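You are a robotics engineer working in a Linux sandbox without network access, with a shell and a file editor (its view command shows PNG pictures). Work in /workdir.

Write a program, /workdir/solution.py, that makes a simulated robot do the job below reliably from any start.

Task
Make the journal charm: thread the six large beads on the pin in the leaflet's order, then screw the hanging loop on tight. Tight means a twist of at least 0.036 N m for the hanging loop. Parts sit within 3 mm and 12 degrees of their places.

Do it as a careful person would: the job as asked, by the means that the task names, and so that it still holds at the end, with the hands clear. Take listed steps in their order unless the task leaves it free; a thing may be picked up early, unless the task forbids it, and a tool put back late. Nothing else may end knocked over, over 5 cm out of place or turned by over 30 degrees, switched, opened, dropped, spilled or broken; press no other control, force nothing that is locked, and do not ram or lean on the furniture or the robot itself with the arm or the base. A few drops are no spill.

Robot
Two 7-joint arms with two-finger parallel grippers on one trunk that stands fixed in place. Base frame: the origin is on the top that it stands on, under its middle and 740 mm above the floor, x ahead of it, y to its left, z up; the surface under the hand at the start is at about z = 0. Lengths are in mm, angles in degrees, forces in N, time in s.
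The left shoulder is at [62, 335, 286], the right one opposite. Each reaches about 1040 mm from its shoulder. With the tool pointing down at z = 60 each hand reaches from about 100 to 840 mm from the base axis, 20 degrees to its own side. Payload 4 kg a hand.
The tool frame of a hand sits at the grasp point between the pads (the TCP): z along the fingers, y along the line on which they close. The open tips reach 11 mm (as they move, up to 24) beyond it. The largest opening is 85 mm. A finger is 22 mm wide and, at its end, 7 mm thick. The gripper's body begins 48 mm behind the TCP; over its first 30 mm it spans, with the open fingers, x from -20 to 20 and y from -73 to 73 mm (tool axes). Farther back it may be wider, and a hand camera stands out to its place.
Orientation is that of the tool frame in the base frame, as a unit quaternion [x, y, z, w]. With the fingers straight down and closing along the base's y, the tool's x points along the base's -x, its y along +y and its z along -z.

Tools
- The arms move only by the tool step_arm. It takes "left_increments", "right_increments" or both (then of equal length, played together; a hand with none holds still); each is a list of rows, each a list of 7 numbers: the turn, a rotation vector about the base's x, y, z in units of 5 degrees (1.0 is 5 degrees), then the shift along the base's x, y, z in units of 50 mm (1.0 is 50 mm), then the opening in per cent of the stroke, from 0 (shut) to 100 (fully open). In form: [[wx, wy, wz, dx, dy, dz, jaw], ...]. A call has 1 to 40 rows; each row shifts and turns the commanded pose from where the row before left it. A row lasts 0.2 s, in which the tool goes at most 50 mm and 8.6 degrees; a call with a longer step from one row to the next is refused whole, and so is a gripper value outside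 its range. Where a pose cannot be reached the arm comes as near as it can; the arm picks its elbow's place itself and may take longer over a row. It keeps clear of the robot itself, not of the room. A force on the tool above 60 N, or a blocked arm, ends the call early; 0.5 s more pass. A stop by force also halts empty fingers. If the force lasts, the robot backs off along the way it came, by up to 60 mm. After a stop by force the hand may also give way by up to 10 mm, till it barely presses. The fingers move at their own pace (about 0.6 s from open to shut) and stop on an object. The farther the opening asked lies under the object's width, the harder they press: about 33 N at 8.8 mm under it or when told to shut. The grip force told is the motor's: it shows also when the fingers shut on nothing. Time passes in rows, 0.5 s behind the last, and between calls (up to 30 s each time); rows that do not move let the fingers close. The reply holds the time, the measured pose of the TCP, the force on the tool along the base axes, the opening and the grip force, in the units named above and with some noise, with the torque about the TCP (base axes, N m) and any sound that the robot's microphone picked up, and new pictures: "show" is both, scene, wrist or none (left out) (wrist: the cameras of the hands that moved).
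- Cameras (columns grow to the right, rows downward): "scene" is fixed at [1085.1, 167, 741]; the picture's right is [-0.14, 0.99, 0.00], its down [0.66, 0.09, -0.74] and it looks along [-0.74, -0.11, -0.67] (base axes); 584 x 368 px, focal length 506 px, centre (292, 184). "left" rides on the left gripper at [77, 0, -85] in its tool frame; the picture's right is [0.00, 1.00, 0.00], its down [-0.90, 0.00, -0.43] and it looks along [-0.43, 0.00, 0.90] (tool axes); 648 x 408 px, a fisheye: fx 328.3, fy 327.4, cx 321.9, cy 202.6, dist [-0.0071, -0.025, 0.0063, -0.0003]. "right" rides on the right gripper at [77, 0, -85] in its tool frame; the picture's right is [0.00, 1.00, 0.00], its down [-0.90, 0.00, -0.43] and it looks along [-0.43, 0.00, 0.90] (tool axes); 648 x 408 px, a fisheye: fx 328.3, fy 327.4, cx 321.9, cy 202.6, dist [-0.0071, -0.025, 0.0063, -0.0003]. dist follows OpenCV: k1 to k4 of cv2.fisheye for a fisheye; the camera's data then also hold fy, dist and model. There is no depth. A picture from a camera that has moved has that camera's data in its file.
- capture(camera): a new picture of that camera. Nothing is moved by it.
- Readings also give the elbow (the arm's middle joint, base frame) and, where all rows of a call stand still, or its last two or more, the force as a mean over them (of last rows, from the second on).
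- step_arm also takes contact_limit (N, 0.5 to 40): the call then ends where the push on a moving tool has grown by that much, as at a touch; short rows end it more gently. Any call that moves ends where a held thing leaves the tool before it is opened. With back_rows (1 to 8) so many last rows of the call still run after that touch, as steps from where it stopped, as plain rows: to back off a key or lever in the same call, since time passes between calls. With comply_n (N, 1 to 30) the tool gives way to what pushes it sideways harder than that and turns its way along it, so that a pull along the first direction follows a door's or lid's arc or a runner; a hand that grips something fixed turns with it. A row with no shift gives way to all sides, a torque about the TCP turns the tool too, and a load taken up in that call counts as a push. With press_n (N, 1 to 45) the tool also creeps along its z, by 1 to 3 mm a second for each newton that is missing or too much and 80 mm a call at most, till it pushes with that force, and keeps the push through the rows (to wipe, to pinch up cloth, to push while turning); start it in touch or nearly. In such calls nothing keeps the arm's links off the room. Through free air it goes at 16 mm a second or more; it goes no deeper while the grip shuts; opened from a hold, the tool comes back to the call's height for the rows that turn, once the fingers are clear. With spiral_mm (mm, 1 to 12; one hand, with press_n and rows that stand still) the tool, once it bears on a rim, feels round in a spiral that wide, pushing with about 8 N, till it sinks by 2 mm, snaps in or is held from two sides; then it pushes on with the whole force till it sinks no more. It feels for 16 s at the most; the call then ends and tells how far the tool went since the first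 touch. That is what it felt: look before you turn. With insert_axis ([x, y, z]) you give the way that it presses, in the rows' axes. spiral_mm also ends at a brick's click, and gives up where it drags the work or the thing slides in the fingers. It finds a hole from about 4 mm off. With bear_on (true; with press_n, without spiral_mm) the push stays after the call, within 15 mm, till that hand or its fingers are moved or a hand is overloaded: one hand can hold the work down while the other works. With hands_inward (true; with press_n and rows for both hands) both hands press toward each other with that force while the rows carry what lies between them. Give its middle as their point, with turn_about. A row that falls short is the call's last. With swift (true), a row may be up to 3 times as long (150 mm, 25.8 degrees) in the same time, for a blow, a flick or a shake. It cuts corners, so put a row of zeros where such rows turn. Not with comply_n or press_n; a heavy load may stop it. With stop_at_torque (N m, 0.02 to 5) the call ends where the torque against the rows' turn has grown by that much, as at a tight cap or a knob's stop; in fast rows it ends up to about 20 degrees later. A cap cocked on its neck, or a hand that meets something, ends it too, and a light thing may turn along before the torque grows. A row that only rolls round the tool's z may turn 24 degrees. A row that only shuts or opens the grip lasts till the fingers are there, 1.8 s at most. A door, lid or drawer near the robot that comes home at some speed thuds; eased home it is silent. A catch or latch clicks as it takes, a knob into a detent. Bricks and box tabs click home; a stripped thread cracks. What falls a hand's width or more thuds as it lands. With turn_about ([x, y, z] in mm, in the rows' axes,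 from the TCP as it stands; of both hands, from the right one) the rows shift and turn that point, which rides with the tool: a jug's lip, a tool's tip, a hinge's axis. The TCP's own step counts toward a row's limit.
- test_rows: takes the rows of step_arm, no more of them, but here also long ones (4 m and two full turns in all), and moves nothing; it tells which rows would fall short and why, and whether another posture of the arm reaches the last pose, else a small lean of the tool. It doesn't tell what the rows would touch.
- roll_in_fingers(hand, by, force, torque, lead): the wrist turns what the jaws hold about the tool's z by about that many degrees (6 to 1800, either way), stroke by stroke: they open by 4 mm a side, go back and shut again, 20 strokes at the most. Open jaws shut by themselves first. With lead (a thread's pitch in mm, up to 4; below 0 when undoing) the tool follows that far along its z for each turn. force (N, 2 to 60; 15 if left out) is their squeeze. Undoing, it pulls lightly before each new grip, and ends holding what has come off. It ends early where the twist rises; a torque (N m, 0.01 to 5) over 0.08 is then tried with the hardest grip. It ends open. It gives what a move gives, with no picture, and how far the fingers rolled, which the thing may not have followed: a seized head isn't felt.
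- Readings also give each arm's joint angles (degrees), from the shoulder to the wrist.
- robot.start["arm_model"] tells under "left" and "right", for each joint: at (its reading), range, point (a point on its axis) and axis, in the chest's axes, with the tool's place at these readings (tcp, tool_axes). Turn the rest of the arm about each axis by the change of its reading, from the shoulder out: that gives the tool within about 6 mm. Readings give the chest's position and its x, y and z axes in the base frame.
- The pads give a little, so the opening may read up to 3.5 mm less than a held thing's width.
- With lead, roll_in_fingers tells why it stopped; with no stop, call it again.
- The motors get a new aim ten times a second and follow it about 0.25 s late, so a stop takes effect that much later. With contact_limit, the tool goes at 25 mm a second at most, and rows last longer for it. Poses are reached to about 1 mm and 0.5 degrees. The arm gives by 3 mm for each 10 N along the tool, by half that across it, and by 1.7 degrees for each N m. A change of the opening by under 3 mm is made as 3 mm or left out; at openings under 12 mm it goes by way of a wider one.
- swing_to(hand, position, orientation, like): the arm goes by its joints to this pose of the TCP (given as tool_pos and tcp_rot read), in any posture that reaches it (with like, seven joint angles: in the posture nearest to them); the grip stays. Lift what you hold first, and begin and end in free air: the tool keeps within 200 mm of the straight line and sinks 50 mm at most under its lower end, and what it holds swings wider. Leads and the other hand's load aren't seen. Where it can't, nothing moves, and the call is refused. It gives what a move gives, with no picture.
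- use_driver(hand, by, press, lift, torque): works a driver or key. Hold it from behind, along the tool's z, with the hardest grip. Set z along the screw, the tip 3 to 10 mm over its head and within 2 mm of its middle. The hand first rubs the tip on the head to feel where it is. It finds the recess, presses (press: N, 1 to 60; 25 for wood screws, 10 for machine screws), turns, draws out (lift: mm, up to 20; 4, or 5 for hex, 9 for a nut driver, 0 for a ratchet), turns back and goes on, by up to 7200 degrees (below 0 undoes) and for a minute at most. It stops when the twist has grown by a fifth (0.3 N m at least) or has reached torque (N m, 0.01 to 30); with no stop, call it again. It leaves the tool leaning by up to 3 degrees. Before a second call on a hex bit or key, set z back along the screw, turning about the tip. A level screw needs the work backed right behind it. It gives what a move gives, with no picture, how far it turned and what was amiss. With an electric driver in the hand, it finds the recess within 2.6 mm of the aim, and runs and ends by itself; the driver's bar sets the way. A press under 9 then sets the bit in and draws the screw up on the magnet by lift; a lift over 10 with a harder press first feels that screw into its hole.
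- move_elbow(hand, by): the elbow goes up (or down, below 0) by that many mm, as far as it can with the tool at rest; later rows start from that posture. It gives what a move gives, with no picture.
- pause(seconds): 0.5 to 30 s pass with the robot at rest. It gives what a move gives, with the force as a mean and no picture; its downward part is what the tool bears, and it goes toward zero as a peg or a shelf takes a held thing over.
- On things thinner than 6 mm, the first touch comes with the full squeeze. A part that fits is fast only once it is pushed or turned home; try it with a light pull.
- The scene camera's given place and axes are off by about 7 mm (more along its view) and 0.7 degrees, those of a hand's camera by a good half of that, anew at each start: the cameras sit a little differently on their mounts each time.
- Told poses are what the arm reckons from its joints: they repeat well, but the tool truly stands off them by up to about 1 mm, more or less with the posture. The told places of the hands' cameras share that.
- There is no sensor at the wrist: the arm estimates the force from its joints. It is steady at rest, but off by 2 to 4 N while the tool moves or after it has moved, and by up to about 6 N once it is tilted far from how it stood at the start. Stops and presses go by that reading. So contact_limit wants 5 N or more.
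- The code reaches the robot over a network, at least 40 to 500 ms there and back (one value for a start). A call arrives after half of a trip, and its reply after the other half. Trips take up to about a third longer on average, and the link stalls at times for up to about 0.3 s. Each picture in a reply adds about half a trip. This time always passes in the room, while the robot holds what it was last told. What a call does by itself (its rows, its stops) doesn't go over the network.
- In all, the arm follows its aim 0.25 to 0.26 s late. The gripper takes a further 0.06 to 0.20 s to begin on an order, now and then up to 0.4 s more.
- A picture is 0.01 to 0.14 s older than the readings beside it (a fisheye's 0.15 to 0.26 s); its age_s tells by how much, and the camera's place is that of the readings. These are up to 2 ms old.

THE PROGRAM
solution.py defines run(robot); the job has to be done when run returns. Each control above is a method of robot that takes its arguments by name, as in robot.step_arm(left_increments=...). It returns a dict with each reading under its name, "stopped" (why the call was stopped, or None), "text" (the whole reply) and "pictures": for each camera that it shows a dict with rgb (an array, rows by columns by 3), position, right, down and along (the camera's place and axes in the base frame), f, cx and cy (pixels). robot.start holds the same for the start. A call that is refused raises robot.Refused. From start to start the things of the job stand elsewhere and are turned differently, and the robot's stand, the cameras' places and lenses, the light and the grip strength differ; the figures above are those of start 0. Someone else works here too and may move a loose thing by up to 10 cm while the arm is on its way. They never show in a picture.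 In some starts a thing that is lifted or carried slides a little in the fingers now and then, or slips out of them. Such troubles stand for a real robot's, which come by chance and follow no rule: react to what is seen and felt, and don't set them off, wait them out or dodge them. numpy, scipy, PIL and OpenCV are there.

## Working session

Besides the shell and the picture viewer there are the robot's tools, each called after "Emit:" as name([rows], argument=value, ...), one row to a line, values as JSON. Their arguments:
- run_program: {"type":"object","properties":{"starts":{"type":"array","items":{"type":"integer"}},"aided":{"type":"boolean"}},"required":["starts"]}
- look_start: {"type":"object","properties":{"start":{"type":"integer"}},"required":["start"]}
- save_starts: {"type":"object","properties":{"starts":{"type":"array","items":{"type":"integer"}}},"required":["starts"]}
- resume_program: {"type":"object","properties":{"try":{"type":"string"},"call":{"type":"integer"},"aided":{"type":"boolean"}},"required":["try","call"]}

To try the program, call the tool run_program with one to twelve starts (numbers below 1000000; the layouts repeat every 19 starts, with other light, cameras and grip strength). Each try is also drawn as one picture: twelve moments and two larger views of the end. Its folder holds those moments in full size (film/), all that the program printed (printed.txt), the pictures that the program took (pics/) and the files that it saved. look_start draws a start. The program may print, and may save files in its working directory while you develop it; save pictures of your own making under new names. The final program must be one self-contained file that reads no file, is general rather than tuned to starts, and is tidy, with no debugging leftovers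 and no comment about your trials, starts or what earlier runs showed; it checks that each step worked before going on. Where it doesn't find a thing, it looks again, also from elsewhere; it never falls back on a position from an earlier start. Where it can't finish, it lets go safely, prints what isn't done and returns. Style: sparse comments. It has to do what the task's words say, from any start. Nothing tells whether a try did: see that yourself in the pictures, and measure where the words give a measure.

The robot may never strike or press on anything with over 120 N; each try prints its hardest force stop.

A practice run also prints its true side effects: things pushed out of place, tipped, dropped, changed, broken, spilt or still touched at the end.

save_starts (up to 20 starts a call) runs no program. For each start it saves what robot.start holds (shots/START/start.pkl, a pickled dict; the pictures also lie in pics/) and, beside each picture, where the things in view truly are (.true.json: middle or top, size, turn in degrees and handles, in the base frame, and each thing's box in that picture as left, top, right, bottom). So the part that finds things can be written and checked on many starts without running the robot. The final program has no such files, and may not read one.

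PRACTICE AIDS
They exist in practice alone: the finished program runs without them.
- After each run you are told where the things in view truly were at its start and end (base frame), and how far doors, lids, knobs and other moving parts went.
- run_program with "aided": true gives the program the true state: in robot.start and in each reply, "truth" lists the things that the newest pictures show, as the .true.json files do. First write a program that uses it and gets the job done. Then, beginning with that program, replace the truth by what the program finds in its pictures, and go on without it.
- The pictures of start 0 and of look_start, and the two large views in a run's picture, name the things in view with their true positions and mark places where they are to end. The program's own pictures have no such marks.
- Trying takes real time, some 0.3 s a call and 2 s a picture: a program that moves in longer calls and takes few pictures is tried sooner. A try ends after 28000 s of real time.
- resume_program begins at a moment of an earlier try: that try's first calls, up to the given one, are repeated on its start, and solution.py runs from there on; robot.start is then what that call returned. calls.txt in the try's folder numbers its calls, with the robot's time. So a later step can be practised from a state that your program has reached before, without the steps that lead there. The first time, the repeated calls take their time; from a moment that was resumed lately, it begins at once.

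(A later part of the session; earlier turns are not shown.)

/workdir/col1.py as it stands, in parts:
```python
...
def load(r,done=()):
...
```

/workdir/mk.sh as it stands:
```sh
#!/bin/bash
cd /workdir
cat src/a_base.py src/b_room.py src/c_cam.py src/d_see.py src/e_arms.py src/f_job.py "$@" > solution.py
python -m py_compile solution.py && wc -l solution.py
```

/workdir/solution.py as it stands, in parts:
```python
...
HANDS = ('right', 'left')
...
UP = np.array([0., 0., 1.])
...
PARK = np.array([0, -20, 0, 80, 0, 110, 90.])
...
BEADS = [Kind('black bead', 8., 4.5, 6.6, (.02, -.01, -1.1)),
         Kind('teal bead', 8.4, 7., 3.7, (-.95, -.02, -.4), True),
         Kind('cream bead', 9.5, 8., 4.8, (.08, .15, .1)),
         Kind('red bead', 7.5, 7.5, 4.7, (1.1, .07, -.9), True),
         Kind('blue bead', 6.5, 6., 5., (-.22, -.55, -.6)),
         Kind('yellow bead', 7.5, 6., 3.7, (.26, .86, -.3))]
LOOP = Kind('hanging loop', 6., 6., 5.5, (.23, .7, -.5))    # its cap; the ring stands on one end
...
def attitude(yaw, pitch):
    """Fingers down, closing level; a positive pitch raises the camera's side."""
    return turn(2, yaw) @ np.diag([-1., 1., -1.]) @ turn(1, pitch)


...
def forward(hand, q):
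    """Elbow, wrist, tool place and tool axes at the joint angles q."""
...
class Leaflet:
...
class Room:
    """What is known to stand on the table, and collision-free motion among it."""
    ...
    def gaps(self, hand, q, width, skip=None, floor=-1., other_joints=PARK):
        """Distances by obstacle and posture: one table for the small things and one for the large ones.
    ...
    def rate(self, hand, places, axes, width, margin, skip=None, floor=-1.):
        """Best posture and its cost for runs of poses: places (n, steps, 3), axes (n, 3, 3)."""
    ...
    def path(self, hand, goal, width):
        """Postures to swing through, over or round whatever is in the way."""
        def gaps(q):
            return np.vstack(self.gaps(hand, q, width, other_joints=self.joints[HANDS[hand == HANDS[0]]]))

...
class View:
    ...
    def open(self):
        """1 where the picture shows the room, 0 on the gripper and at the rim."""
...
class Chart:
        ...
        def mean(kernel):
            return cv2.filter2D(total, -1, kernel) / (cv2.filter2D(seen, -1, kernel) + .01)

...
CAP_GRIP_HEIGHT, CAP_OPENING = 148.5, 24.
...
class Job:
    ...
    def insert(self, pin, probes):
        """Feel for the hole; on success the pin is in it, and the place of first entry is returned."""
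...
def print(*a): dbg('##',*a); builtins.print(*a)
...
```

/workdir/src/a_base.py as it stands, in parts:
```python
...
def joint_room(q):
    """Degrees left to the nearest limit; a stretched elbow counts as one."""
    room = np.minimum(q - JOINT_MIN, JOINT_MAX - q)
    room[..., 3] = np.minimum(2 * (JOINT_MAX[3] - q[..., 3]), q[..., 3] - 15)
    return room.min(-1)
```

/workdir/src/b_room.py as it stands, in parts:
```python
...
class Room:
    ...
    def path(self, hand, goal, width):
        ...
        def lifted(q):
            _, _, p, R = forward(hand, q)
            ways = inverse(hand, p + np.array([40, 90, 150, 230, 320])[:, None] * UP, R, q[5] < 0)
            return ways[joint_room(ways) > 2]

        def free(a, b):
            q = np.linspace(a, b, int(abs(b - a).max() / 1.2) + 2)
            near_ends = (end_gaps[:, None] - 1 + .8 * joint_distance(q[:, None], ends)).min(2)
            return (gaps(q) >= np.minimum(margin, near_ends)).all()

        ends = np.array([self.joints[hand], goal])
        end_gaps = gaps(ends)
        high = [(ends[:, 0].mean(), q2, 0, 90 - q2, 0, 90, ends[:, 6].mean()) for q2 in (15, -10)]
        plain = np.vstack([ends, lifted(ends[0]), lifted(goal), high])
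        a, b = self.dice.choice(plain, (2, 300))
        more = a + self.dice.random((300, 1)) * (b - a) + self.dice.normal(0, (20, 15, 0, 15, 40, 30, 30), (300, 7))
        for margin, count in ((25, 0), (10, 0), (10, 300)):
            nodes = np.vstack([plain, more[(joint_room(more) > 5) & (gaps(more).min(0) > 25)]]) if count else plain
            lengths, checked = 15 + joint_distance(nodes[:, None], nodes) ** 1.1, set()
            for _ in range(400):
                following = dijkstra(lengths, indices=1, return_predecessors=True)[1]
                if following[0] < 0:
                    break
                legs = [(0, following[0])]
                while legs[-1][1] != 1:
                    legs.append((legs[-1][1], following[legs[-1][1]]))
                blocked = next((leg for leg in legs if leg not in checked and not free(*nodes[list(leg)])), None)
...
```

```bash
cd /workdir; ./mk.sh; cat > /tmp/p1.py <<'E'
import sys; sys.path.insert(0,'/workdir')
from solution import *
import pickle,glob,time
np.set_printoptions(precision=1,suppress=True,linewidth=170)
v=pickle.load(open('/workdir/runs/034_start13/v058_hanging_on_pin.pkl','rb'))
r=Room(); r.leaflet=Leaflet(np.array([564.29,-168.98,0]),90.5); r.pin=np.array([450.,95.3]); r.stack=list(BEADS); r.capped=True
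r.coasters=[np.array([286.,96.]),np.array([596.,160.])]; r.clutter=[np.array([320.,72,12]),np.array([560.,194,12])]
r.joints={'right':np.array(v['q']),'left':PARK.copy()}
print(v['q'],v['width'],forward('right',v['q']))
for g in r.gaps('right',np.array([v['q'],PARK]),v['width']): print(g.T)
place=np.r_[r.pin,148.5]; yaws=np.arange(0,360,15.)
places = np.tile([place + 35 * UP, place], (len(yaws), 1, 1))
plans = [(cost + .03 * abs(q[6]), hand, q) for hand in HANDS for q, cost in zip(*r.rate(hand, places, attitude(yaws, 0), CAP_OPENING, .3, LOOP))]
print(min(plans,key=lambda p:p[0]))
ok=0
for s in range(12):
    r.dice=np.random.default_rng(s); t=time.time()
    try: P=r.path('right',PARK,v['width']); ok+=1; print(s,len(P),time.time()-t)
    except Trouble: print(s,'fail',time.time()-t)
print(np.array(P))
E
python /tmp/p1.py
```

```text
1585 solution.py
[ 82.3  65.    0.8  89.7 -96.7 -92.3  25.3] 20.1 (array([111.1,  47.9, 463.6]), array([133.4, 180.4, 179.5]), array([432.3,  99.9, 179.2]), array([[ 0. , -0.3,  1. ],
       [ 0. , -1. , -0.3],
       [ 1. ,  0. , -0. ]]))
[[123.5 127.3 172.6 122.9 194.8 147.7 138.3  50.4  44.3  22.5]
 [388.  553.8 709.9 604.1 766.9 652.5 651.9 595.7 596.8 578.7]]
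[[  52.6   77.5  283.7  181.8  148.1  118.4   81.1  406.5  123.5  180.2 1919.7  207. ]
 [ 567.1  542.   526.4  462.   402.9  386.3  244.3  221.1  388.    29.    30.   242. ]]
(np.float64(2.1060534611259385), 'left', array([31. , 26.8,  0. , 95.6,  0. , 57.6, -1. ]))
0 6 0.7715053558349609
1 5 0.3697364330291748
2 6 0.3936431407928467
3 5 0.26877665519714355
4 5 0.38224244117736816
5 5 0.31334638595581055
6 5 0.590548038482666
7 5 0.3641383647918701
8 6 0.8230292797088623
9 6 0.4769623279571533
10 6 0.97641921043396
11 7 1.2062134742736816
[[ 64.8  49.6   0.4  88.9 -95.5 -59.   50.1]
 [ 47.3  34.2   0.   88.1 -94.3 -25.7  74.8]
 [ 32.1  26.4   0.   88.  -83.7  16.2  64.2]
 [ 17.   18.6   0.   88.  -73.   58.1  53.6]
 [  1.9  10.8   0.   88.  -62.3 100.1  43. ]
 [  1.   -4.6   0.   84.  -31.1 105.   66.5]
 [  0.  -20.    0.   80.    0.  110.   90. ]]
```

```bash
cd /workdir; cat >> /tmp/p1.py <<'E'
import solution as S
for bulge in (79.,40.):
    S.ELBOW_BULGE=bulge; f=0; n=[]
    for s in range(100):
        r.dice=np.random.default_rng(s+100)
        try: n.append(len(r.path('right',PARK,v['width'])))
        except Trouble: f+=1
    print(bulge,'fails',f,np.mean(n))
E
python /tmp/p1.py | tail -2
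```

```text
79.0 fails 4 5.46875
40.0 fails 0 5.0
```

```bash
cd /workdir; python - <<'E'
p='src/b_room.py'; s=open(p).read()
old=s[s.index("        ends = np.array([self.joints[hand], goal])"):s.index("            lengths, checked = 15")]
new='''        def scattered(count):
            a, b = self.dice.choice(plain, (2, count))
            q = a + self.dice.random((count, 1)) * (b - a) + self.dice.normal(0, (20, 15, 0, 15, 40, 30, 30), a.shape)
            return q[(joint_room(q) > 5) & (gaps(q).min(0) > 25)]

        ends = np.array([self.joints[hand], goal])
        end_gaps, middle = gaps(ends), ends.mean(0)
        high = [(middle[0], q2, 0, 90 - q2, 0, 90, middle[6]) for q2 in (15, -10)]
        upright = [(q1, 0, 0, 75, 0, 100, middle[6]) for q1 in ends[:, 0]]
        plain = np.vstack([ends, lifted(ends[0]), lifted(goal), high, upright])
        for margin, count in ((25, 0), (10, 0), (10, 300), (10, 300), (10, 300)):
            nodes = np.vstack([plain, scattered(count)]) if count else plain
'''
s=s.replace(old,new); open(p,'w').write(s)
E
./mk.sh; python /tmp/p1.py | tail -12; cat tplan.py | head -40
```

```text
1589 solution.py
8 6 0.06018853187561035
9 6 0.0666656494140625
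10 6 0.06307721138000488
11 6 0.0641167163848877
[[ 81.8  60.1   0.   91.2 -96.1 -93.2  28.6]
 [ 61.4  45.1   0.   87.1 -72.1 -44.9  35.8]
 [ 40.9  30.1   0.   83.1 -48.    3.4  43.1]
 [ 20.5  15.    0.   79.  -24.   51.7  50.4]
 [  0.    0.    0.   75.    0.  100.   57.6]
 [  0.  -20.    0.   80.    0.  110.   90. ]]
79.0 fails 0 6.0
40.0 fails 0 6.0
from data import *
load_src(['e_arms','f_job'],globals())
import collections
starts=[pickle.load(open(f,'rb')) for f in sorted(glob.glob('shots/*/start.pkl'))]
def dls(hand,q,p,R):
    q=q.copy()
    def e(q):
        _,_,a,A=forward(hand,q); return np.r_[p-a,200*Rotation.from_matrix(R@A.T).as_rotvec()]
    for _ in range(30):
        r=e(q); J=np.array([(r-e(q+.01*d))/.01 for d in np.eye(7)]).T
        q+=np.clip(J.T@np.linalg.solve(J@J.T+.1*np.eye(6),r),-5,5)
    return q
class FA(Arms):
    def __init__(s,room,st):
        s.room=room; room.joints={h:np.array(st[h+'_joint angles'],float) for h in HANDS}
        s.opening={h:85. for h in HANDS}; s.aim={h:s.pose(h) for h in HANDS}; s.n=0; s.worst=99
    def pose(s,h): return forward(h,s.room.joints[h])[2:]
    def width(s,h): return s.opening[h]
    def shift(s,h,to=None,opening=None,**k):
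        if opening is not None: s.opening[h]=opening
        if to is not None:
            s.room.joints[h]=dls(h,s.room.joints[h],to,s.aim[h][1]); s.aim[h]=s.pose(h)
    def look(s,h,to=None,opening=None): s.shift(h,to,opening); return s.aim[h]
    def swing(s,h,q,splits=2): s.room.joints[h]=q; s.aim[h]=s.pose(h); s.n+=1
rng=np.random.default_rng(int(sys.argv[1])); C=collections.Counter()
msgs=[]
def print(*a): msgs.append(' '.join(map(str,a)))
import builtins
for n in range(int(sys.argv[2])):
    si=rng.integers(len(starts)); j=Job.__new__(Job); j.room=room=Room(); j.arms=arms=FA(room,starts[si]); j.hand='right'; msgs.clear(); t0=time.time()
    f=rng.choice([90,180,270],p=[.47,.47,.06])
    if f==180: pin=np.array([rng.uniform(190,320),rng.uniform(-100,170)]); foot=np.r_[pin[0]+rng.uniform(175,320),pin[1]+rng.uniform(-140,140),0]
    else:
        pin=np.array([rng.uniform(380,560),rng.uniform(20,120)]); foot=np.r_[pin[0]+rng.uniform(-90,130),max(pin[1]-rng.uniform(150,300),-250),0]
        if f==270: pin[1]*=-1; foot[1]*=-1
    leaf=Leaflet(foot,f+rng.uniform(-15,15)); step='start'
    try:
        for h in HANDS: arms.rise(h,400)
        for h in HANDS: attempt(arms.park,h)
        step='sweep'; calibrate=lambda v:0; [j.sweep(h,SURVEY[h][:rng.choice([3,6])]) for h in HANDS]
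```

```bash
cd /workdir; nproc; (timeout 560 python tplan.py 21 80 > /tmp/tp_a.txt 2>&1 &) ; (timeout 560 python tplan.py 22 80 > /tmp/tp_b.txt 2>&1 &); timeout 560 python trand.py 5 60 > /tmp/tr.txt 2>&1; sleep 5; tail -5 /tmp/tr.txt; tail -8 /tmp/tp_a.txt /tmp/tp_b.txt; sed -n 40,80p tplan.py
```

```text
2
0 of 60 moved 6 [1.03 1.11 0.97 0.92 0.98 0.83]
        step='sweep'; calibrate=lambda v:0; [j.sweep(h,SURVEY[h][:rng.choice([3,6])]) for h in HANDS]
        room.leaflet=leaf; room.pin=pin; step='read'
        read_order=lambda v,l:BEADS
        j.read_leaflet(); msgs.pop()
        step='pin'; v=j.views_around(np.r_[pin,90],(200,240),4); C['pinviews',len(v)]+=1
        room.stack=list(BEADS); room.capped=True; step='loop'
        j.reach_loop(np.r_[pin,CAP_GRIP_HEIGHT]); arms.shift(j.hand,np.r_[pin,CAP_GRIP_HEIGHT+40])
        step='park'
        for h in HANDS: arms.park(h)
    except Trouble as e: msgs.append('FAIL %s %s'%(step,e)); C['fail']+=1
    if msgs: builtins.print(si,pin,foot,round(leaf.facing),msgs,'%.1fs'%(time.time()-t0))
builtins.print(C)tail: option used in invalid context -- 8
```

```bash
cd /workdir; sleep 60; pgrep -f tplan.py; for f in /tmp/tp_a.txt /tmp/tp_b.txt; do tail -n 8 $f; done; awk 'length>120' solution.py
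```

```text
Counter({('pinviews', 4): 80})
Counter({('pinviews', 4): 80})
```

```bash
cd /workdir; ./mk.sh; cp -r src src_v5; cp solution.py final_v5.py
```

```text
1589 solution.py
```

Emit:
run_program(starts=[235,236,237,238,239,240,241,242,243,244,245,246])

```text
start 235: the program ran to its end; ended at 699 s after 220 calls; force stops 0; side effects: none; picture: runs/035_start235/film.png
truly, at the start (base frame, mm): large black bead middle [389.0, 207.0, 5.0], turned -31.0 degrees; large teal bead middle [445.0, -72.0, 7.0], turned -139.0 degrees; large cream bead middle [266.0, -85.0, 8.0], turned -137.0 degrees; large red bead middle [461.0, 144.0, 8.0], turned -88.0 degrees; large blue bead middle [564.0, -117.0, 6.0], turned 1.0 degrees; large yellow bead middle [565.0, 186.0, 6.0], turned 15.0 degrees; hanging loop middle [521.0, -135.0, 6.0], turned 102.0 degrees; leaflet middle [460.0, -298.0, 133.0], turned -171.0 degrees; charm pin middle [500.0, 45.0, 67.0], turned 180.0 degrees; small teal bead middle [370.0, 20.0, 11.0], turned 180.0 degrees; cork coaster middle [335.0, 45.0, 3.0], turned 180.0 degrees; small red bead middle [625.0, 75.0, 11.0], turned 180.0 degrees; cork coaster middle [665.0, 45.0, 3.0], turned 180.0 degrees
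truly, at the end (base frame, mm): large black bead middle [500.0, 45.0, 46.0], turned -47.0 degrees; large teal bead middle [500.0, 45.0, 57.0], turned -126.0 degrees; large cream bead middle [500.0, 45.0, 72.0], turned -93.0 degrees; large red bead middle [500.0, 45.0, 88.0], turned -87.0 degrees; large blue bead middle [500.0, 45.0, 101.0], turned 5.0 degrees; large yellow bead middle [500.0, 45.0, 113.0], turned 2.0 degrees; hanging loop middle [500.0, 45.0, 130.0], turned -15.0 degrees
order: black bead, teal bead, cream bead, red bead, blue bead, yellow bead
black bead is on the pin
teal bead is on the pin
  the cream bead has moved
cream bead is on the pin
red bead is on the pin
blue bead is on the pin
yellow bead is on the pin
hanging loop is on the pin
hanging loop is tight

start 236: the program ran to its end; ended at 667 s after 239 calls; force stops 0; side effects: none; picture: runs/035_start236/film.png
truly, at the start (base frame, mm): large black bead middle [324.0, -182.0, 11.0], turned -94.0 degrees; large teal bead middle [389.0, -18.0, 7.0], turned 80.0 degrees; large cream bead middle [391.0, -90.0, 8.0], turned -104.0 degrees; large red bead middle [265.0, 219.0, 14.0], turned 65.0 degrees; large blue bead middle [163.0, 16.0, 6.0], turned -18.0 degrees; large yellow bead middle [232.0, -81.0, 12.0], turned -93.0 degrees; hanging loop middle [120.0, 50.0, 6.0], turned 121.0 degrees; leaflet middle [541.0, 115.0, 133.0], turned -90.0 degrees; charm pin middle [255.0, 0.0, 67.0], turned -90.0 degrees; small red bead middle [271.0, 120.0, 11.0], turned -82.0 degrees; cork coaster middle [296.0, 163.0, 3.0], turned -82.0 degrees; small teal bead middle [288.0, -113.0, 11.0], turned -88.0 degrees; cork coaster middle [264.0, -149.0, 3.0], turned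 -88.0 degrees; glue stick middle [650.0, -530.0, 49.0], turned -90.0 degrees
truly, at the end (base frame, mm): large black bead middle [255.0, 0.0, 46.0], turned -97.0 degrees; large teal bead middle [255.0, 0.0, 57.0], turned 64.0 degrees; large cream bead middle [255.0, 0.0, 72.0], turned -103.0 degrees; large red bead middle [255.0, 0.0, 88.0], turned 56.0 degrees; large blue bead middle [255.0, 0.0, 101.0], turned -21.0 degrees; large yellow bead middle [255.0, 0.0, 113.0], turned -92.0 degrees; hanging loop middle [255.0, 0.0, 130.0], turned 179.0 degrees
order: black bead, teal bead, cream bead, red bead, blue bead, yellow bead
black bead is on the pin
teal bead is on the pin
cream bead is on the pin
red bead is on the pin
blue bead is on the pin
yellow bead is on the pin
hanging loop is on the pin
hanging loop is tight

start 237: the program ran to its end; ended at 646 s after 218 calls; force stops 0; side effects: none; picture: runs/035_start237/film.png
truly, at the start (base frame, mm): large black bead middle [524.0, -41.0, 5.0], turned -48.0 degrees; large teal bead middle [567.0, -9.0, 7.0], turned 96.0 degrees; large cream bead middle [432.0, -15.0, 8.0], turned 94.0 degrees; large red bead middle [691.0, 125.0, 14.0], turned -40.0 degrees; large blue bead middle [328.0, 223.0, 6.0], turned 171.0 degrees; large yellow bead middle [509.0, 119.0, 6.0], turned -179.0 degrees; hanging loop middle [299.0, 24.0, 12.0], turned 43.0 degrees; leaflet middle [514.0, -270.0, 133.0], turned 174.0 degrees; charm pin middle [500.0, 45.0, 67.0], turned 180.0 degrees; small teal bead middle [350.0, -25.0, 11.0], turned -153.0 degrees; cork coaster middle [307.0, -19.0, 3.0], turned -153.0 degrees; small red bead middle [649.0, 177.0, 11.0], turned 170.0 degrees
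truly, at the end (base frame, mm): large black bead middle [500.0, 45.0, 46.0], turned -50.0 degrees; large teal bead middle [500.0, 45.0, 57.0], turned 95.0 degrees; large cream bead middle [500.0, 45.0, 72.0], turned 111.0 degrees; large red bead middle [500.0, 45.0, 88.0], turned -57.0 degrees; large blue bead middle [500.0, 45.0, 101.0], turned 146.0 degrees; large yellow bead middle [500.0, 45.0, 113.0], turned -180.0 degrees; hanging loop middle [500.0, 45.0, 130.0], turned 39.0 degrees
order: black bead, teal bead, cream bead, red bead, blue bead, yellow bead
black bead is on the pin
teal bead is on the pin
cream bead is on the pin
red bead is on the pin
blue bead is on the pin
yellow bead is on the pin
hanging loop is on the pin
hanging loop is tight

start 238: the program ran to its end; ended at 607 s after 216 calls; force stops 0; side effects: none; picture: runs/035_start238/film.png
truly, at the start (base frame, mm): large black bead middle [472.0, 137.0, 5.0], turned -47.0 degrees; large teal bead middle [517.0, 153.0, 13.0], turned 33.0 degrees; large cream bead middle [566.0, 29.0, 8.0], turned -50.0 degrees; large red bead middle [559.0, -14.0, 8.0], turned -27.0 degrees; large blue bead middle [523.0, -119.0, 6.0], turned -169.0 degrees; large yellow bead middle [361.0, -75.0, 6.0], turned -171.0 degrees; hanging loop middle [709.0, -97.0, 6.0], turned -142.0 degrees; leaflet middle [468.0, -297.0, 133.0], turned 177.0 degrees; charm pin middle [500.0, 45.0, 67.0], turned 180.0 degrees; small red bead middle [559.0, 192.0, 11.0], turned 177.0 degrees; small teal bead middle [370.0, 20.0, 11.0], turned 180.0 degrees; cork coaster middle [335.0, 45.0, 3.0], turned 180.0 degrees; cork coaster middle [597.0, 160.0, 3.0], turned 177.0 degrees
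truly, at the end (base frame, mm): large black bead middle [500.0, 45.0, 46.0], turned -42.0 degrees; large teal bead middle [500.0, 45.0, 57.0], turned 12.0 degrees; large cream bead middle [500.0, 45.0, 72.0], turned -49.0 degrees; large red bead middle [500.0, 45.0, 88.0], turned -25.0 degrees; large blue bead middle [500.0, 45.0, 101.0], turned -153.0 degrees; large yellow bead middle [500.0, 45.0, 113.0], turned -157.0 degrees; hanging loop middle [500.0, 45.0, 130.0], turned 22.0 degrees
order: black bead, teal bead, cream bead, red bead, blue bead, yellow bead
black bead is on the pin
teal bead is on the pin
cream bead is on the pin
red bead is on the pin
blue bead is on the pin
yellow bead is on the pin
hanging loop is on the pin
hanging loop is tight

start 239: the program ran to its end; ended at 614 s after 208 calls; force stops 0; side effects: none; picture: runs/035_start239/film.png
truly, at the start (base frame, mm): large black bead middle [330.0, -94.0, 5.0], turned 92.0 degrees; large teal bead middle [276.0, 83.0, 13.0], turned 42.0 degrees; large cream bead middle [241.0, 49.0, 14.0], turned -159.0 degrees; large red bead middle [463.0, -15.0, 8.0], turned 83.0 degrees; large blue bead middle [569.0, 163.0, 6.0], turned 39.0 degrees; large yellow bead middle [522.0, -133.0, 6.0], turned -11.0 degrees; hanging loop middle [784.0, 85.0, 6.0], turned -146.0 degrees; leaflet middle [544.0, -313.0, 133.0], turned 172.0 degrees; charm pin middle [500.0, 45.0, 67.0], turned 180.0 degrees; small teal bead middle [322.0, 28.0, 11.0], turned 166.0 degrees; cork coaster middle [294.0, 60.0, 3.0], turned 166.0 degrees; cork coaster middle [665.0, 45.0, 3.0], turned 180.0 degrees
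truly, at the end (base frame, mm): large black bead middle [500.0, 45.0, 46.0], turned 124.0 degrees; large teal bead middle [500.0, 45.0, 57.0], turned 36.0 degrees; large cream bead middle [500.0, 45.0, 72.0], turned -132.0 degrees; large red bead middle [500.0, 45.0, 88.0], turned 93.0 degrees; large blue bead middle [500.0, 45.0, 101.0], turned 25.0 degrees; large yellow bead middle [500.0, 45.0, 113.0], turned 5.0 degrees; hanging loop middle [500.0, 45.0, 130.0], turned -80.0 degrees
order: black bead, teal bead, cream bead, red bead, blue bead, yellow bead
black bead is on the pin
teal bead is on the pin
cream bead is on the pin
red bead is on the pin
blue bead is on the pin
yellow bead is on the pin
hanging loop is on the pin
hanging loop is tight

start 240: the program ran to its end; ended at 790 s after 248 calls; force stops 0; side effects: none; picture: runs/035_start240/film.png
truly, at the start (base frame, mm): large black bead middle [122.0, 80.0, 5.0], turned -81.0 degrees; large teal bead middle [373.0, -24.0, 7.0], turned -95.0 degrees; large cream bead middle [273.0, -137.0, 8.0], turned -167.0 degrees; large red bead middle [286.0, 155.0, 8.0], turned 61.0 degrees; large blue bead middle [135.0, 188.0, 6.0], turned 167.0 degrees; large yellow bead middle [125.0, 124.0, 6.0], turned 21.0 degrees; hanging loop middle [407.0, 278.0, 6.0], turned -22.0 degrees; leaflet middle [515.0, 22.0, 133.0], turned -95.0 degrees; small teal bead middle [230.0, 20.0, 11.0], turned -90.0 degrees; charm pin middle [205.0, 150.0, 67.0], turned -90.0 degrees; cork coaster middle [205.0, -15.0, 3.0], turned -90.0 degrees; cork coaster middle [205.0, 315.0, 3.0], turned -90.0 degrees; small red bead middle [175.0, 275.0, 11.0], turned -90.0 degrees
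truly, at the end (base frame, mm): large black bead middle [205.0, 150.0, 46.0], turned -86.0 degrees; large teal bead middle [205.0, 150.0, 57.0], turned -64.0 degrees; large cream bead middle [205.0, 150.0, 72.0], turned -163.0 degrees; large red bead middle [205.0, 150.0, 88.0], turned 63.0 degrees; large blue bead middle [205.0, 150.0, 101.0], turned 159.0 degrees; large yellow bead middle [205.0, 150.0, 113.0], turned 4.0 degrees; hanging loop middle [205.0, 150.0, 130.0], turned -78.0 degrees
order: black bead, teal bead, cream bead, red bead, blue bead, yellow bead
black bead is on the pin
teal bead is on the pin
  the cream bead has moved
cream bead is on the pin
red bead is on the pin
blue bead is on the pin
yellow bead is on the pin
hanging loop is on the pin
hanging loop is tight

start 241: the program ran to its end; ended at 624 s after 216 calls; force stops 0; side effects: none; picture: runs/035_start241/film.png
truly, at the start (base frame, mm): large black bead middle [367.0, -46.0, 5.0], turned -129.0 degrees; large teal bead middle [542.0, -125.0, 7.0], turned 168.0 degrees; large cream bead middle [492.0, -86.0, 8.0], turned -147.0 degrees; large red bead middle [576.0, 226.0, 14.0], turned -116.0 degrees; large blue bead middle [461.0, -2.0, 6.0], turned -84.0 degrees; large yellow bead middle [437.0, -72.0, 6.0], turned 113.0 degrees; hanging loop middle [546.0, 10.0, 6.0], turned -113.0 degrees; leaflet middle [565.0, -268.0, 133.0], turned -179.0 degrees; charm pin middle [450.0, 95.0, 67.0], turned 180.0 degrees; small red bead middle [559.0, 191.0, 11.0], turned 175.0 degrees; small teal bead middle [320.0, 70.0, 11.0], turned -180.0 degrees; cork coaster middle [285.0, 95.0, 3.0], turned -180.0 degrees; cork coaster middle [597.0, 158.0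, 3.0], turned 175.0 degrees
truly, at the end (base frame, mm): large black bead middle [450.0, 95.0, 46.0], turned -116.0 degrees; large teal bead middle [450.0, 95.0, 57.0], turned -177.0 degrees; large cream bead middle [450.0, 95.0, 72.0], turned -129.0 degrees; large red bead middle [450.0, 95.0, 88.0], turned -129.0 degrees; large blue bead middle [450.0, 95.0, 101.0], turned -67.0 degrees; large yellow bead middle [450.0, 95.0, 113.0], turned 124.0 degrees; hanging loop middle [450.0, 95.0, 130.0], turned 30.0 degrees
order: black bead, teal bead, cream bead, red bead, blue bead, yellow bead
black bead is on the pin
teal bead is on the pin
cream bead is on the pin
red bead is on the pin
blue bead is on the pin
yellow bead is on the pin
hanging loop is on the pin
hanging loop is tight

start 242: the program ran to its end; ended at 757 s after 273 calls; force stops 0; side effects: none; picture: runs/035_start242/film.png
truly, at the start (base frame, mm): large black bead middle [363.0, -98.0, 5.0], turned -91.0 degrees; large teal bead middle [109.0, 176.0, 7.0], turned 110.0 degrees; large cream bead middle [365.0, -21.0, 8.0], turned -35.0 degrees; large red bead middle [251.0, 262.0, 14.0], turned 135.0 degrees; large blue bead middle [206.0, 92.0, 6.0], turned -155.0 degrees; large yellow bead middle [154.0, 320.0, 6.0], turned -17.0 degrees; hanging loop middle [252.0, 112.0, 12.0], turned -20.0 degrees; leaflet middle [532.0, 145.0, 133.0], turned -86.0 degrees; small teal bead middle [280.0, -80.0, 11.0], turned -90.0 degrees; cork coaster middle [255.0, -115.0, 3.0], turned -90.0 degrees; charm pin middle [255.0, 50.0, 67.0], turned -90.0 degrees; thread spool middle [650.0, 580.0, 22.0], turned -90.0 degrees; cork coaster middle [260.0, 193.0, 3.0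], turned -95.0 degrees; small red bead middle [227.0, 156.0, 11.0], turned -95.0 degrees
truly, at the end (base frame, mm): large black bead middle [255.0, 50.0, 46.0], turned -95.0 degrees; large teal bead middle [255.0, 50.0, 57.0], turned 87.0 degrees; large cream bead middle [255.0, 50.0, 72.0], turned -19.0 degrees; large red bead middle [255.0, 50.0, 88.0], turned 136.0 degrees; large blue bead middle [255.0, 50.0, 101.0], turned -162.0 degrees; large yellow bead middle [255.0, 50.0, 113.0], turned 49.0 degrees; hanging loop middle [255.0, 50.0, 130.0], turned 163.0 degrees
order: black bead, teal bead, cream bead, red bead, blue bead, yellow bead
black bead is on the pin
teal bead is on the pin
cream bead is on the pin
  the red bead has moved
red bead is on the pin
blue bead is on the pin
yellow bead is on the pin
hanging loop is on the pin
hanging loop is tight

start 243: the program ran to its end; ended at 700 s after 213 calls; force stops 0; side effects: none; picture: runs/035_start243/film.png
truly, at the start (base frame, mm): large black bead middle [281.0, 97.0, 11.0], turned 101.0 degrees; large teal bead middle [635.0, 49.0, 13.0], turned 22.0 degrees; large cream bead middle [560.0, -30.0, 8.0], turned 14.0 degrees; large red bead middle [368.0, -67.0, 8.0], turned -145.0 degrees; large blue bead middle [608.0, -49.0, 6.0], turned 131.0 degrees; large yellow bead middle [776.0, 89.0, 6.0], turned -75.0 degrees; hanging loop middle [676.0, 185.0, 12.0], turned 172.0 degrees; leaflet middle [626.0, -245.0, 133.0], turned -167.0 degrees; charm pin middle [500.0, 45.0, 67.0], turned 180.0 degrees; small teal bead middle [371.0, 64.0, 11.0], turned 163.0 degrees; cork coaster middle [345.0, 98.0, 3.0], turned 163.0 degrees; cork coaster middle [641.0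, 107.0, 3.0], turned 171.0 degrees
truly, at the end (base frame, mm): large black bead middle [500.0, 45.0, 46.0], turned 126.0 degrees; large teal bead middle [500.0, 45.0, 57.0], turned 24.0 degrees; large cream bead middle [500.0, 45.0, 72.0], turned 17.0 degrees; large red bead middle [500.0, 45.0, 88.0], turned -131.0 degrees; large blue bead middle [500.0, 45.0, 101.0], turned 131.0 degrees; large yellow bead middle [500.0, 45.0, 113.0], turned 136.0 degrees; hanging loop middle [500.0, 45.0, 130.0], turned -23.0 degrees
order: black bead, teal bead, cream bead, red bead, blue bead, yellow bead
black bead is on the pin
teal bead is on the pin
cream bead is on the pin
red bead is on the pin
blue bead is on the pin
yellow bead is on the pin
hanging loop is on the pin
hanging loop is tight

start 244: the program ran to its end; ended at 755 s after 282 calls; force stops 0; side effects: none; picture: runs/035_start244/film.png
truly, at the start (base frame, mm): large black bead middle [95.0, -147.0, 5.0], turned -137.0 degrees; large teal bead middle [201.0, 2.0, 8.0], turned -14.0 degrees; large cream bead middle [160.0, 16.0, 8.0], turned 159.0 degrees; large red bead middle [350.0, -12.0, 8.0], turned 61.0 degrees; large blue bead middle [290.0, -51.0, 6.0], turned -19.0 degrees; large yellow bead middle [180.0, -35.0, 6.0], turned 134.0 degrees; hanging loop middle [445.0, 44.0, 6.0], turned -61.0 degrees; charm pin middle [255.0, 0.0, 67.0], turned -90.0 degrees; small red bead middle [225.0, 125.0, 11.0], turned -90.0 degrees; cork coaster middle [255.0, 165.0, 3.0], turned -90.0 degrees; small teal bead middle [280.0, -130.0, 11.0], turned -90.0 degrees; cork coaster middle [255.0, -165.0, 3.0], turned -90.0 degrees; leaflet middle [635.0, 27.0, 133.0],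 turned -87.0 degrees
truly, at the end (base frame, mm): large black bead middle [255.0, 0.0, 46.0], turned -109.0 degrees; large teal bead middle [255.0, 0.0, 57.0], turned -48.0 degrees; large cream bead middle [255.0, 0.0, 72.0], turned 161.0 degrees; large red bead middle [255.0, 0.0, 88.0], turned 72.0 degrees; large blue bead middle [255.0, 0.0, 101.0], turned -3.0 degrees; large yellow bead middle [255.0, 0.0, 113.0], turned 124.0 degrees; hanging loop middle [255.0, 0.0, 130.0], turned -66.0 degrees
order: black bead, teal bead, cream bead, red bead, blue bead, yellow bead
black bead is on the pin
teal bead is on the pin
cream bead is on the pin
red bead is on the pin
  the blue bead has moved
blue bead is on the pin
yellow bead is on the pin
hanging loop is on the pin
hanging loop is tight

start 245: the program ran to its end; ended at 628 s after 223 calls; force stops 0; side effects: none; picture: runs/035_start245/film.png
truly, at the start (base frame, mm): large black bead middle [222.0, 181.0, 5.0], turned 95.0 degrees; large teal bead middle [469.0, -92.0, 7.0], turned 123.0 degrees; large cream bead middle [349.0, -92.0, 14.0], turned -177.0 degrees; large red bead middle [485.0, -24.0, 8.0], turned 56.0 degrees; large blue bead middle [361.0, 213.0, 6.0], turned 129.0 degrees; large yellow bead middle [493.0, 140.0, 6.0], turned -93.0 degrees; hanging loop middle [569.0, -122.0, 6.0], turned 15.0 degrees; charm pin middle [500.0, 45.0, 67.0], turned 180.0 degrees; small teal bead middle [346.0, -35.0, 11.0], turned -165.0 degrees; cork coaster middle [305.0, -20.0, 3.0], turned -165.0 degrees; leaflet middle [536.0, -311.0, 133.0], turned -173.0 degrees; small red bead middle [625.0, 75.0, 11.0], turned 180.0 degrees; cork coaster middle [665.0,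 45.0, 3.0], turned 180.0 degrees
truly, at the end (base frame, mm): large black bead middle [500.0, 45.0, 46.0], turned 61.0 degrees; large teal bead middle [500.0, 45.0, 57.0], turned 142.0 degrees; large cream bead middle [500.0, 45.0, 72.0], turned -173.0 degrees; large red bead middle [500.0, 45.0, 88.0], turned 54.0 degrees; large blue bead middle [500.0, 45.0, 101.0], turned 114.0 degrees; large yellow bead middle [500.0, 45.0, 113.0], turned -95.0 degrees; hanging loop middle [500.0, 45.0, 130.0], turned 15.0 degrees
order: black bead, teal bead, cream bead, red bead, blue bead, yellow bead
  the black bead has moved
black bead is on the pin
teal bead is on the pin
cream bead is on the pin
red bead is on the pin
blue bead is on the pin
yellow bead is on the pin
hanging loop is on the pin
hanging loop is tight

start 246: the program ran to its end; ended at 677 s after 222 calls; force stops 0; side effects: none; picture: runs/035_start246/film.png
truly, at the start (base frame, mm): large black bead middle [262.0, -51.0, 5.0], turned 14.0 degrees; large teal bead middle [300.0, 171.0, 13.0], turned 161.0 degrees; large cream bead middle [387.0, 168.0, 8.0], turned 144.0 degrees; large red bead middle [690.0, 181.0, 8.0], turned 67.0 degrees; large blue bead middle [230.0, 166.0, 12.0], turned -155.0 degrees; large yellow bead middle [377.0, -70.0, 6.0], turned 13.0 degrees; hanging loop middle [289.0, -9.0, 6.0], turned 79.0 degrees; charm pin middle [400.0, 45.0, 67.0], turned 180.0 degrees; leaflet middle [509.0, -206.0, 133.0], turned -179.0 degrees; small teal bead middle [269.0, 135.0, 11.0], turned -165.0 degrees; cork coaster middle [228.0, 150.0, 3.0], turned -165.0 degrees; cork coaster middle [565.0, 45.0, 3.0], turned 180.0 degrees
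truly, at the end (base frame, mm): large black bead middle [400.0, 45.0, 46.0], turned 35.0 degrees; large teal bead middle [400.0, 45.0, 57.0], turned 140.0 degrees; large cream bead middle [400.0, 45.0, 72.0], turned 129.0 degrees; large red bead middle [400.0, 45.0, 88.0], turned 37.0 degrees; large blue bead middle [400.0, 45.0, 101.0], turned 171.0 degrees; large yellow bead middle [400.0, 45.0, 113.0], turned 27.0 degrees; hanging loop middle [400.0, 45.0, 130.0], turned 24.0 degrees
order: black bead, teal bead, cream bead, red bead, blue bead, yellow bead
black bead is on the pin
teal bead is on the pin
cream bead is on the pin
red bead is on the pin
blue bead is on the pin
yellow bead is on the pin
hanging loop is on the pin
hanging loop is tight
```

```bash
cd /workdir; for d in runs/035_*; do echo "$d: $(grep -ci 'block\|force' $d/calls.txt) $(grep -i stop $d/calls.txt | cut -d' ' -f4- | cut -c1-70 | sort | uniq -c | tr '\n' ';')"; done; grep -i "block" runs/031_start222/calls.txt runs/031_start222/printed.txt | head -3
```

```text
runs/035_start235: 0 
runs/035_start236: 0 
runs/035_start237: 0 
runs/035_start238: 0 
runs/035_start239: 0 
runs/035_start240: 0 
runs/035_start241: 0 
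runs/035_start242: 0 
runs/035_start243: 0 
runs/035_start244: 0 
runs/035_start245: 0 
runs/035_start246: 0 
runs/031_start222/printed.txt:  stopped (right hand): the arm was blocked (upper arm on something outside); the commanded pose is now the measured one
```

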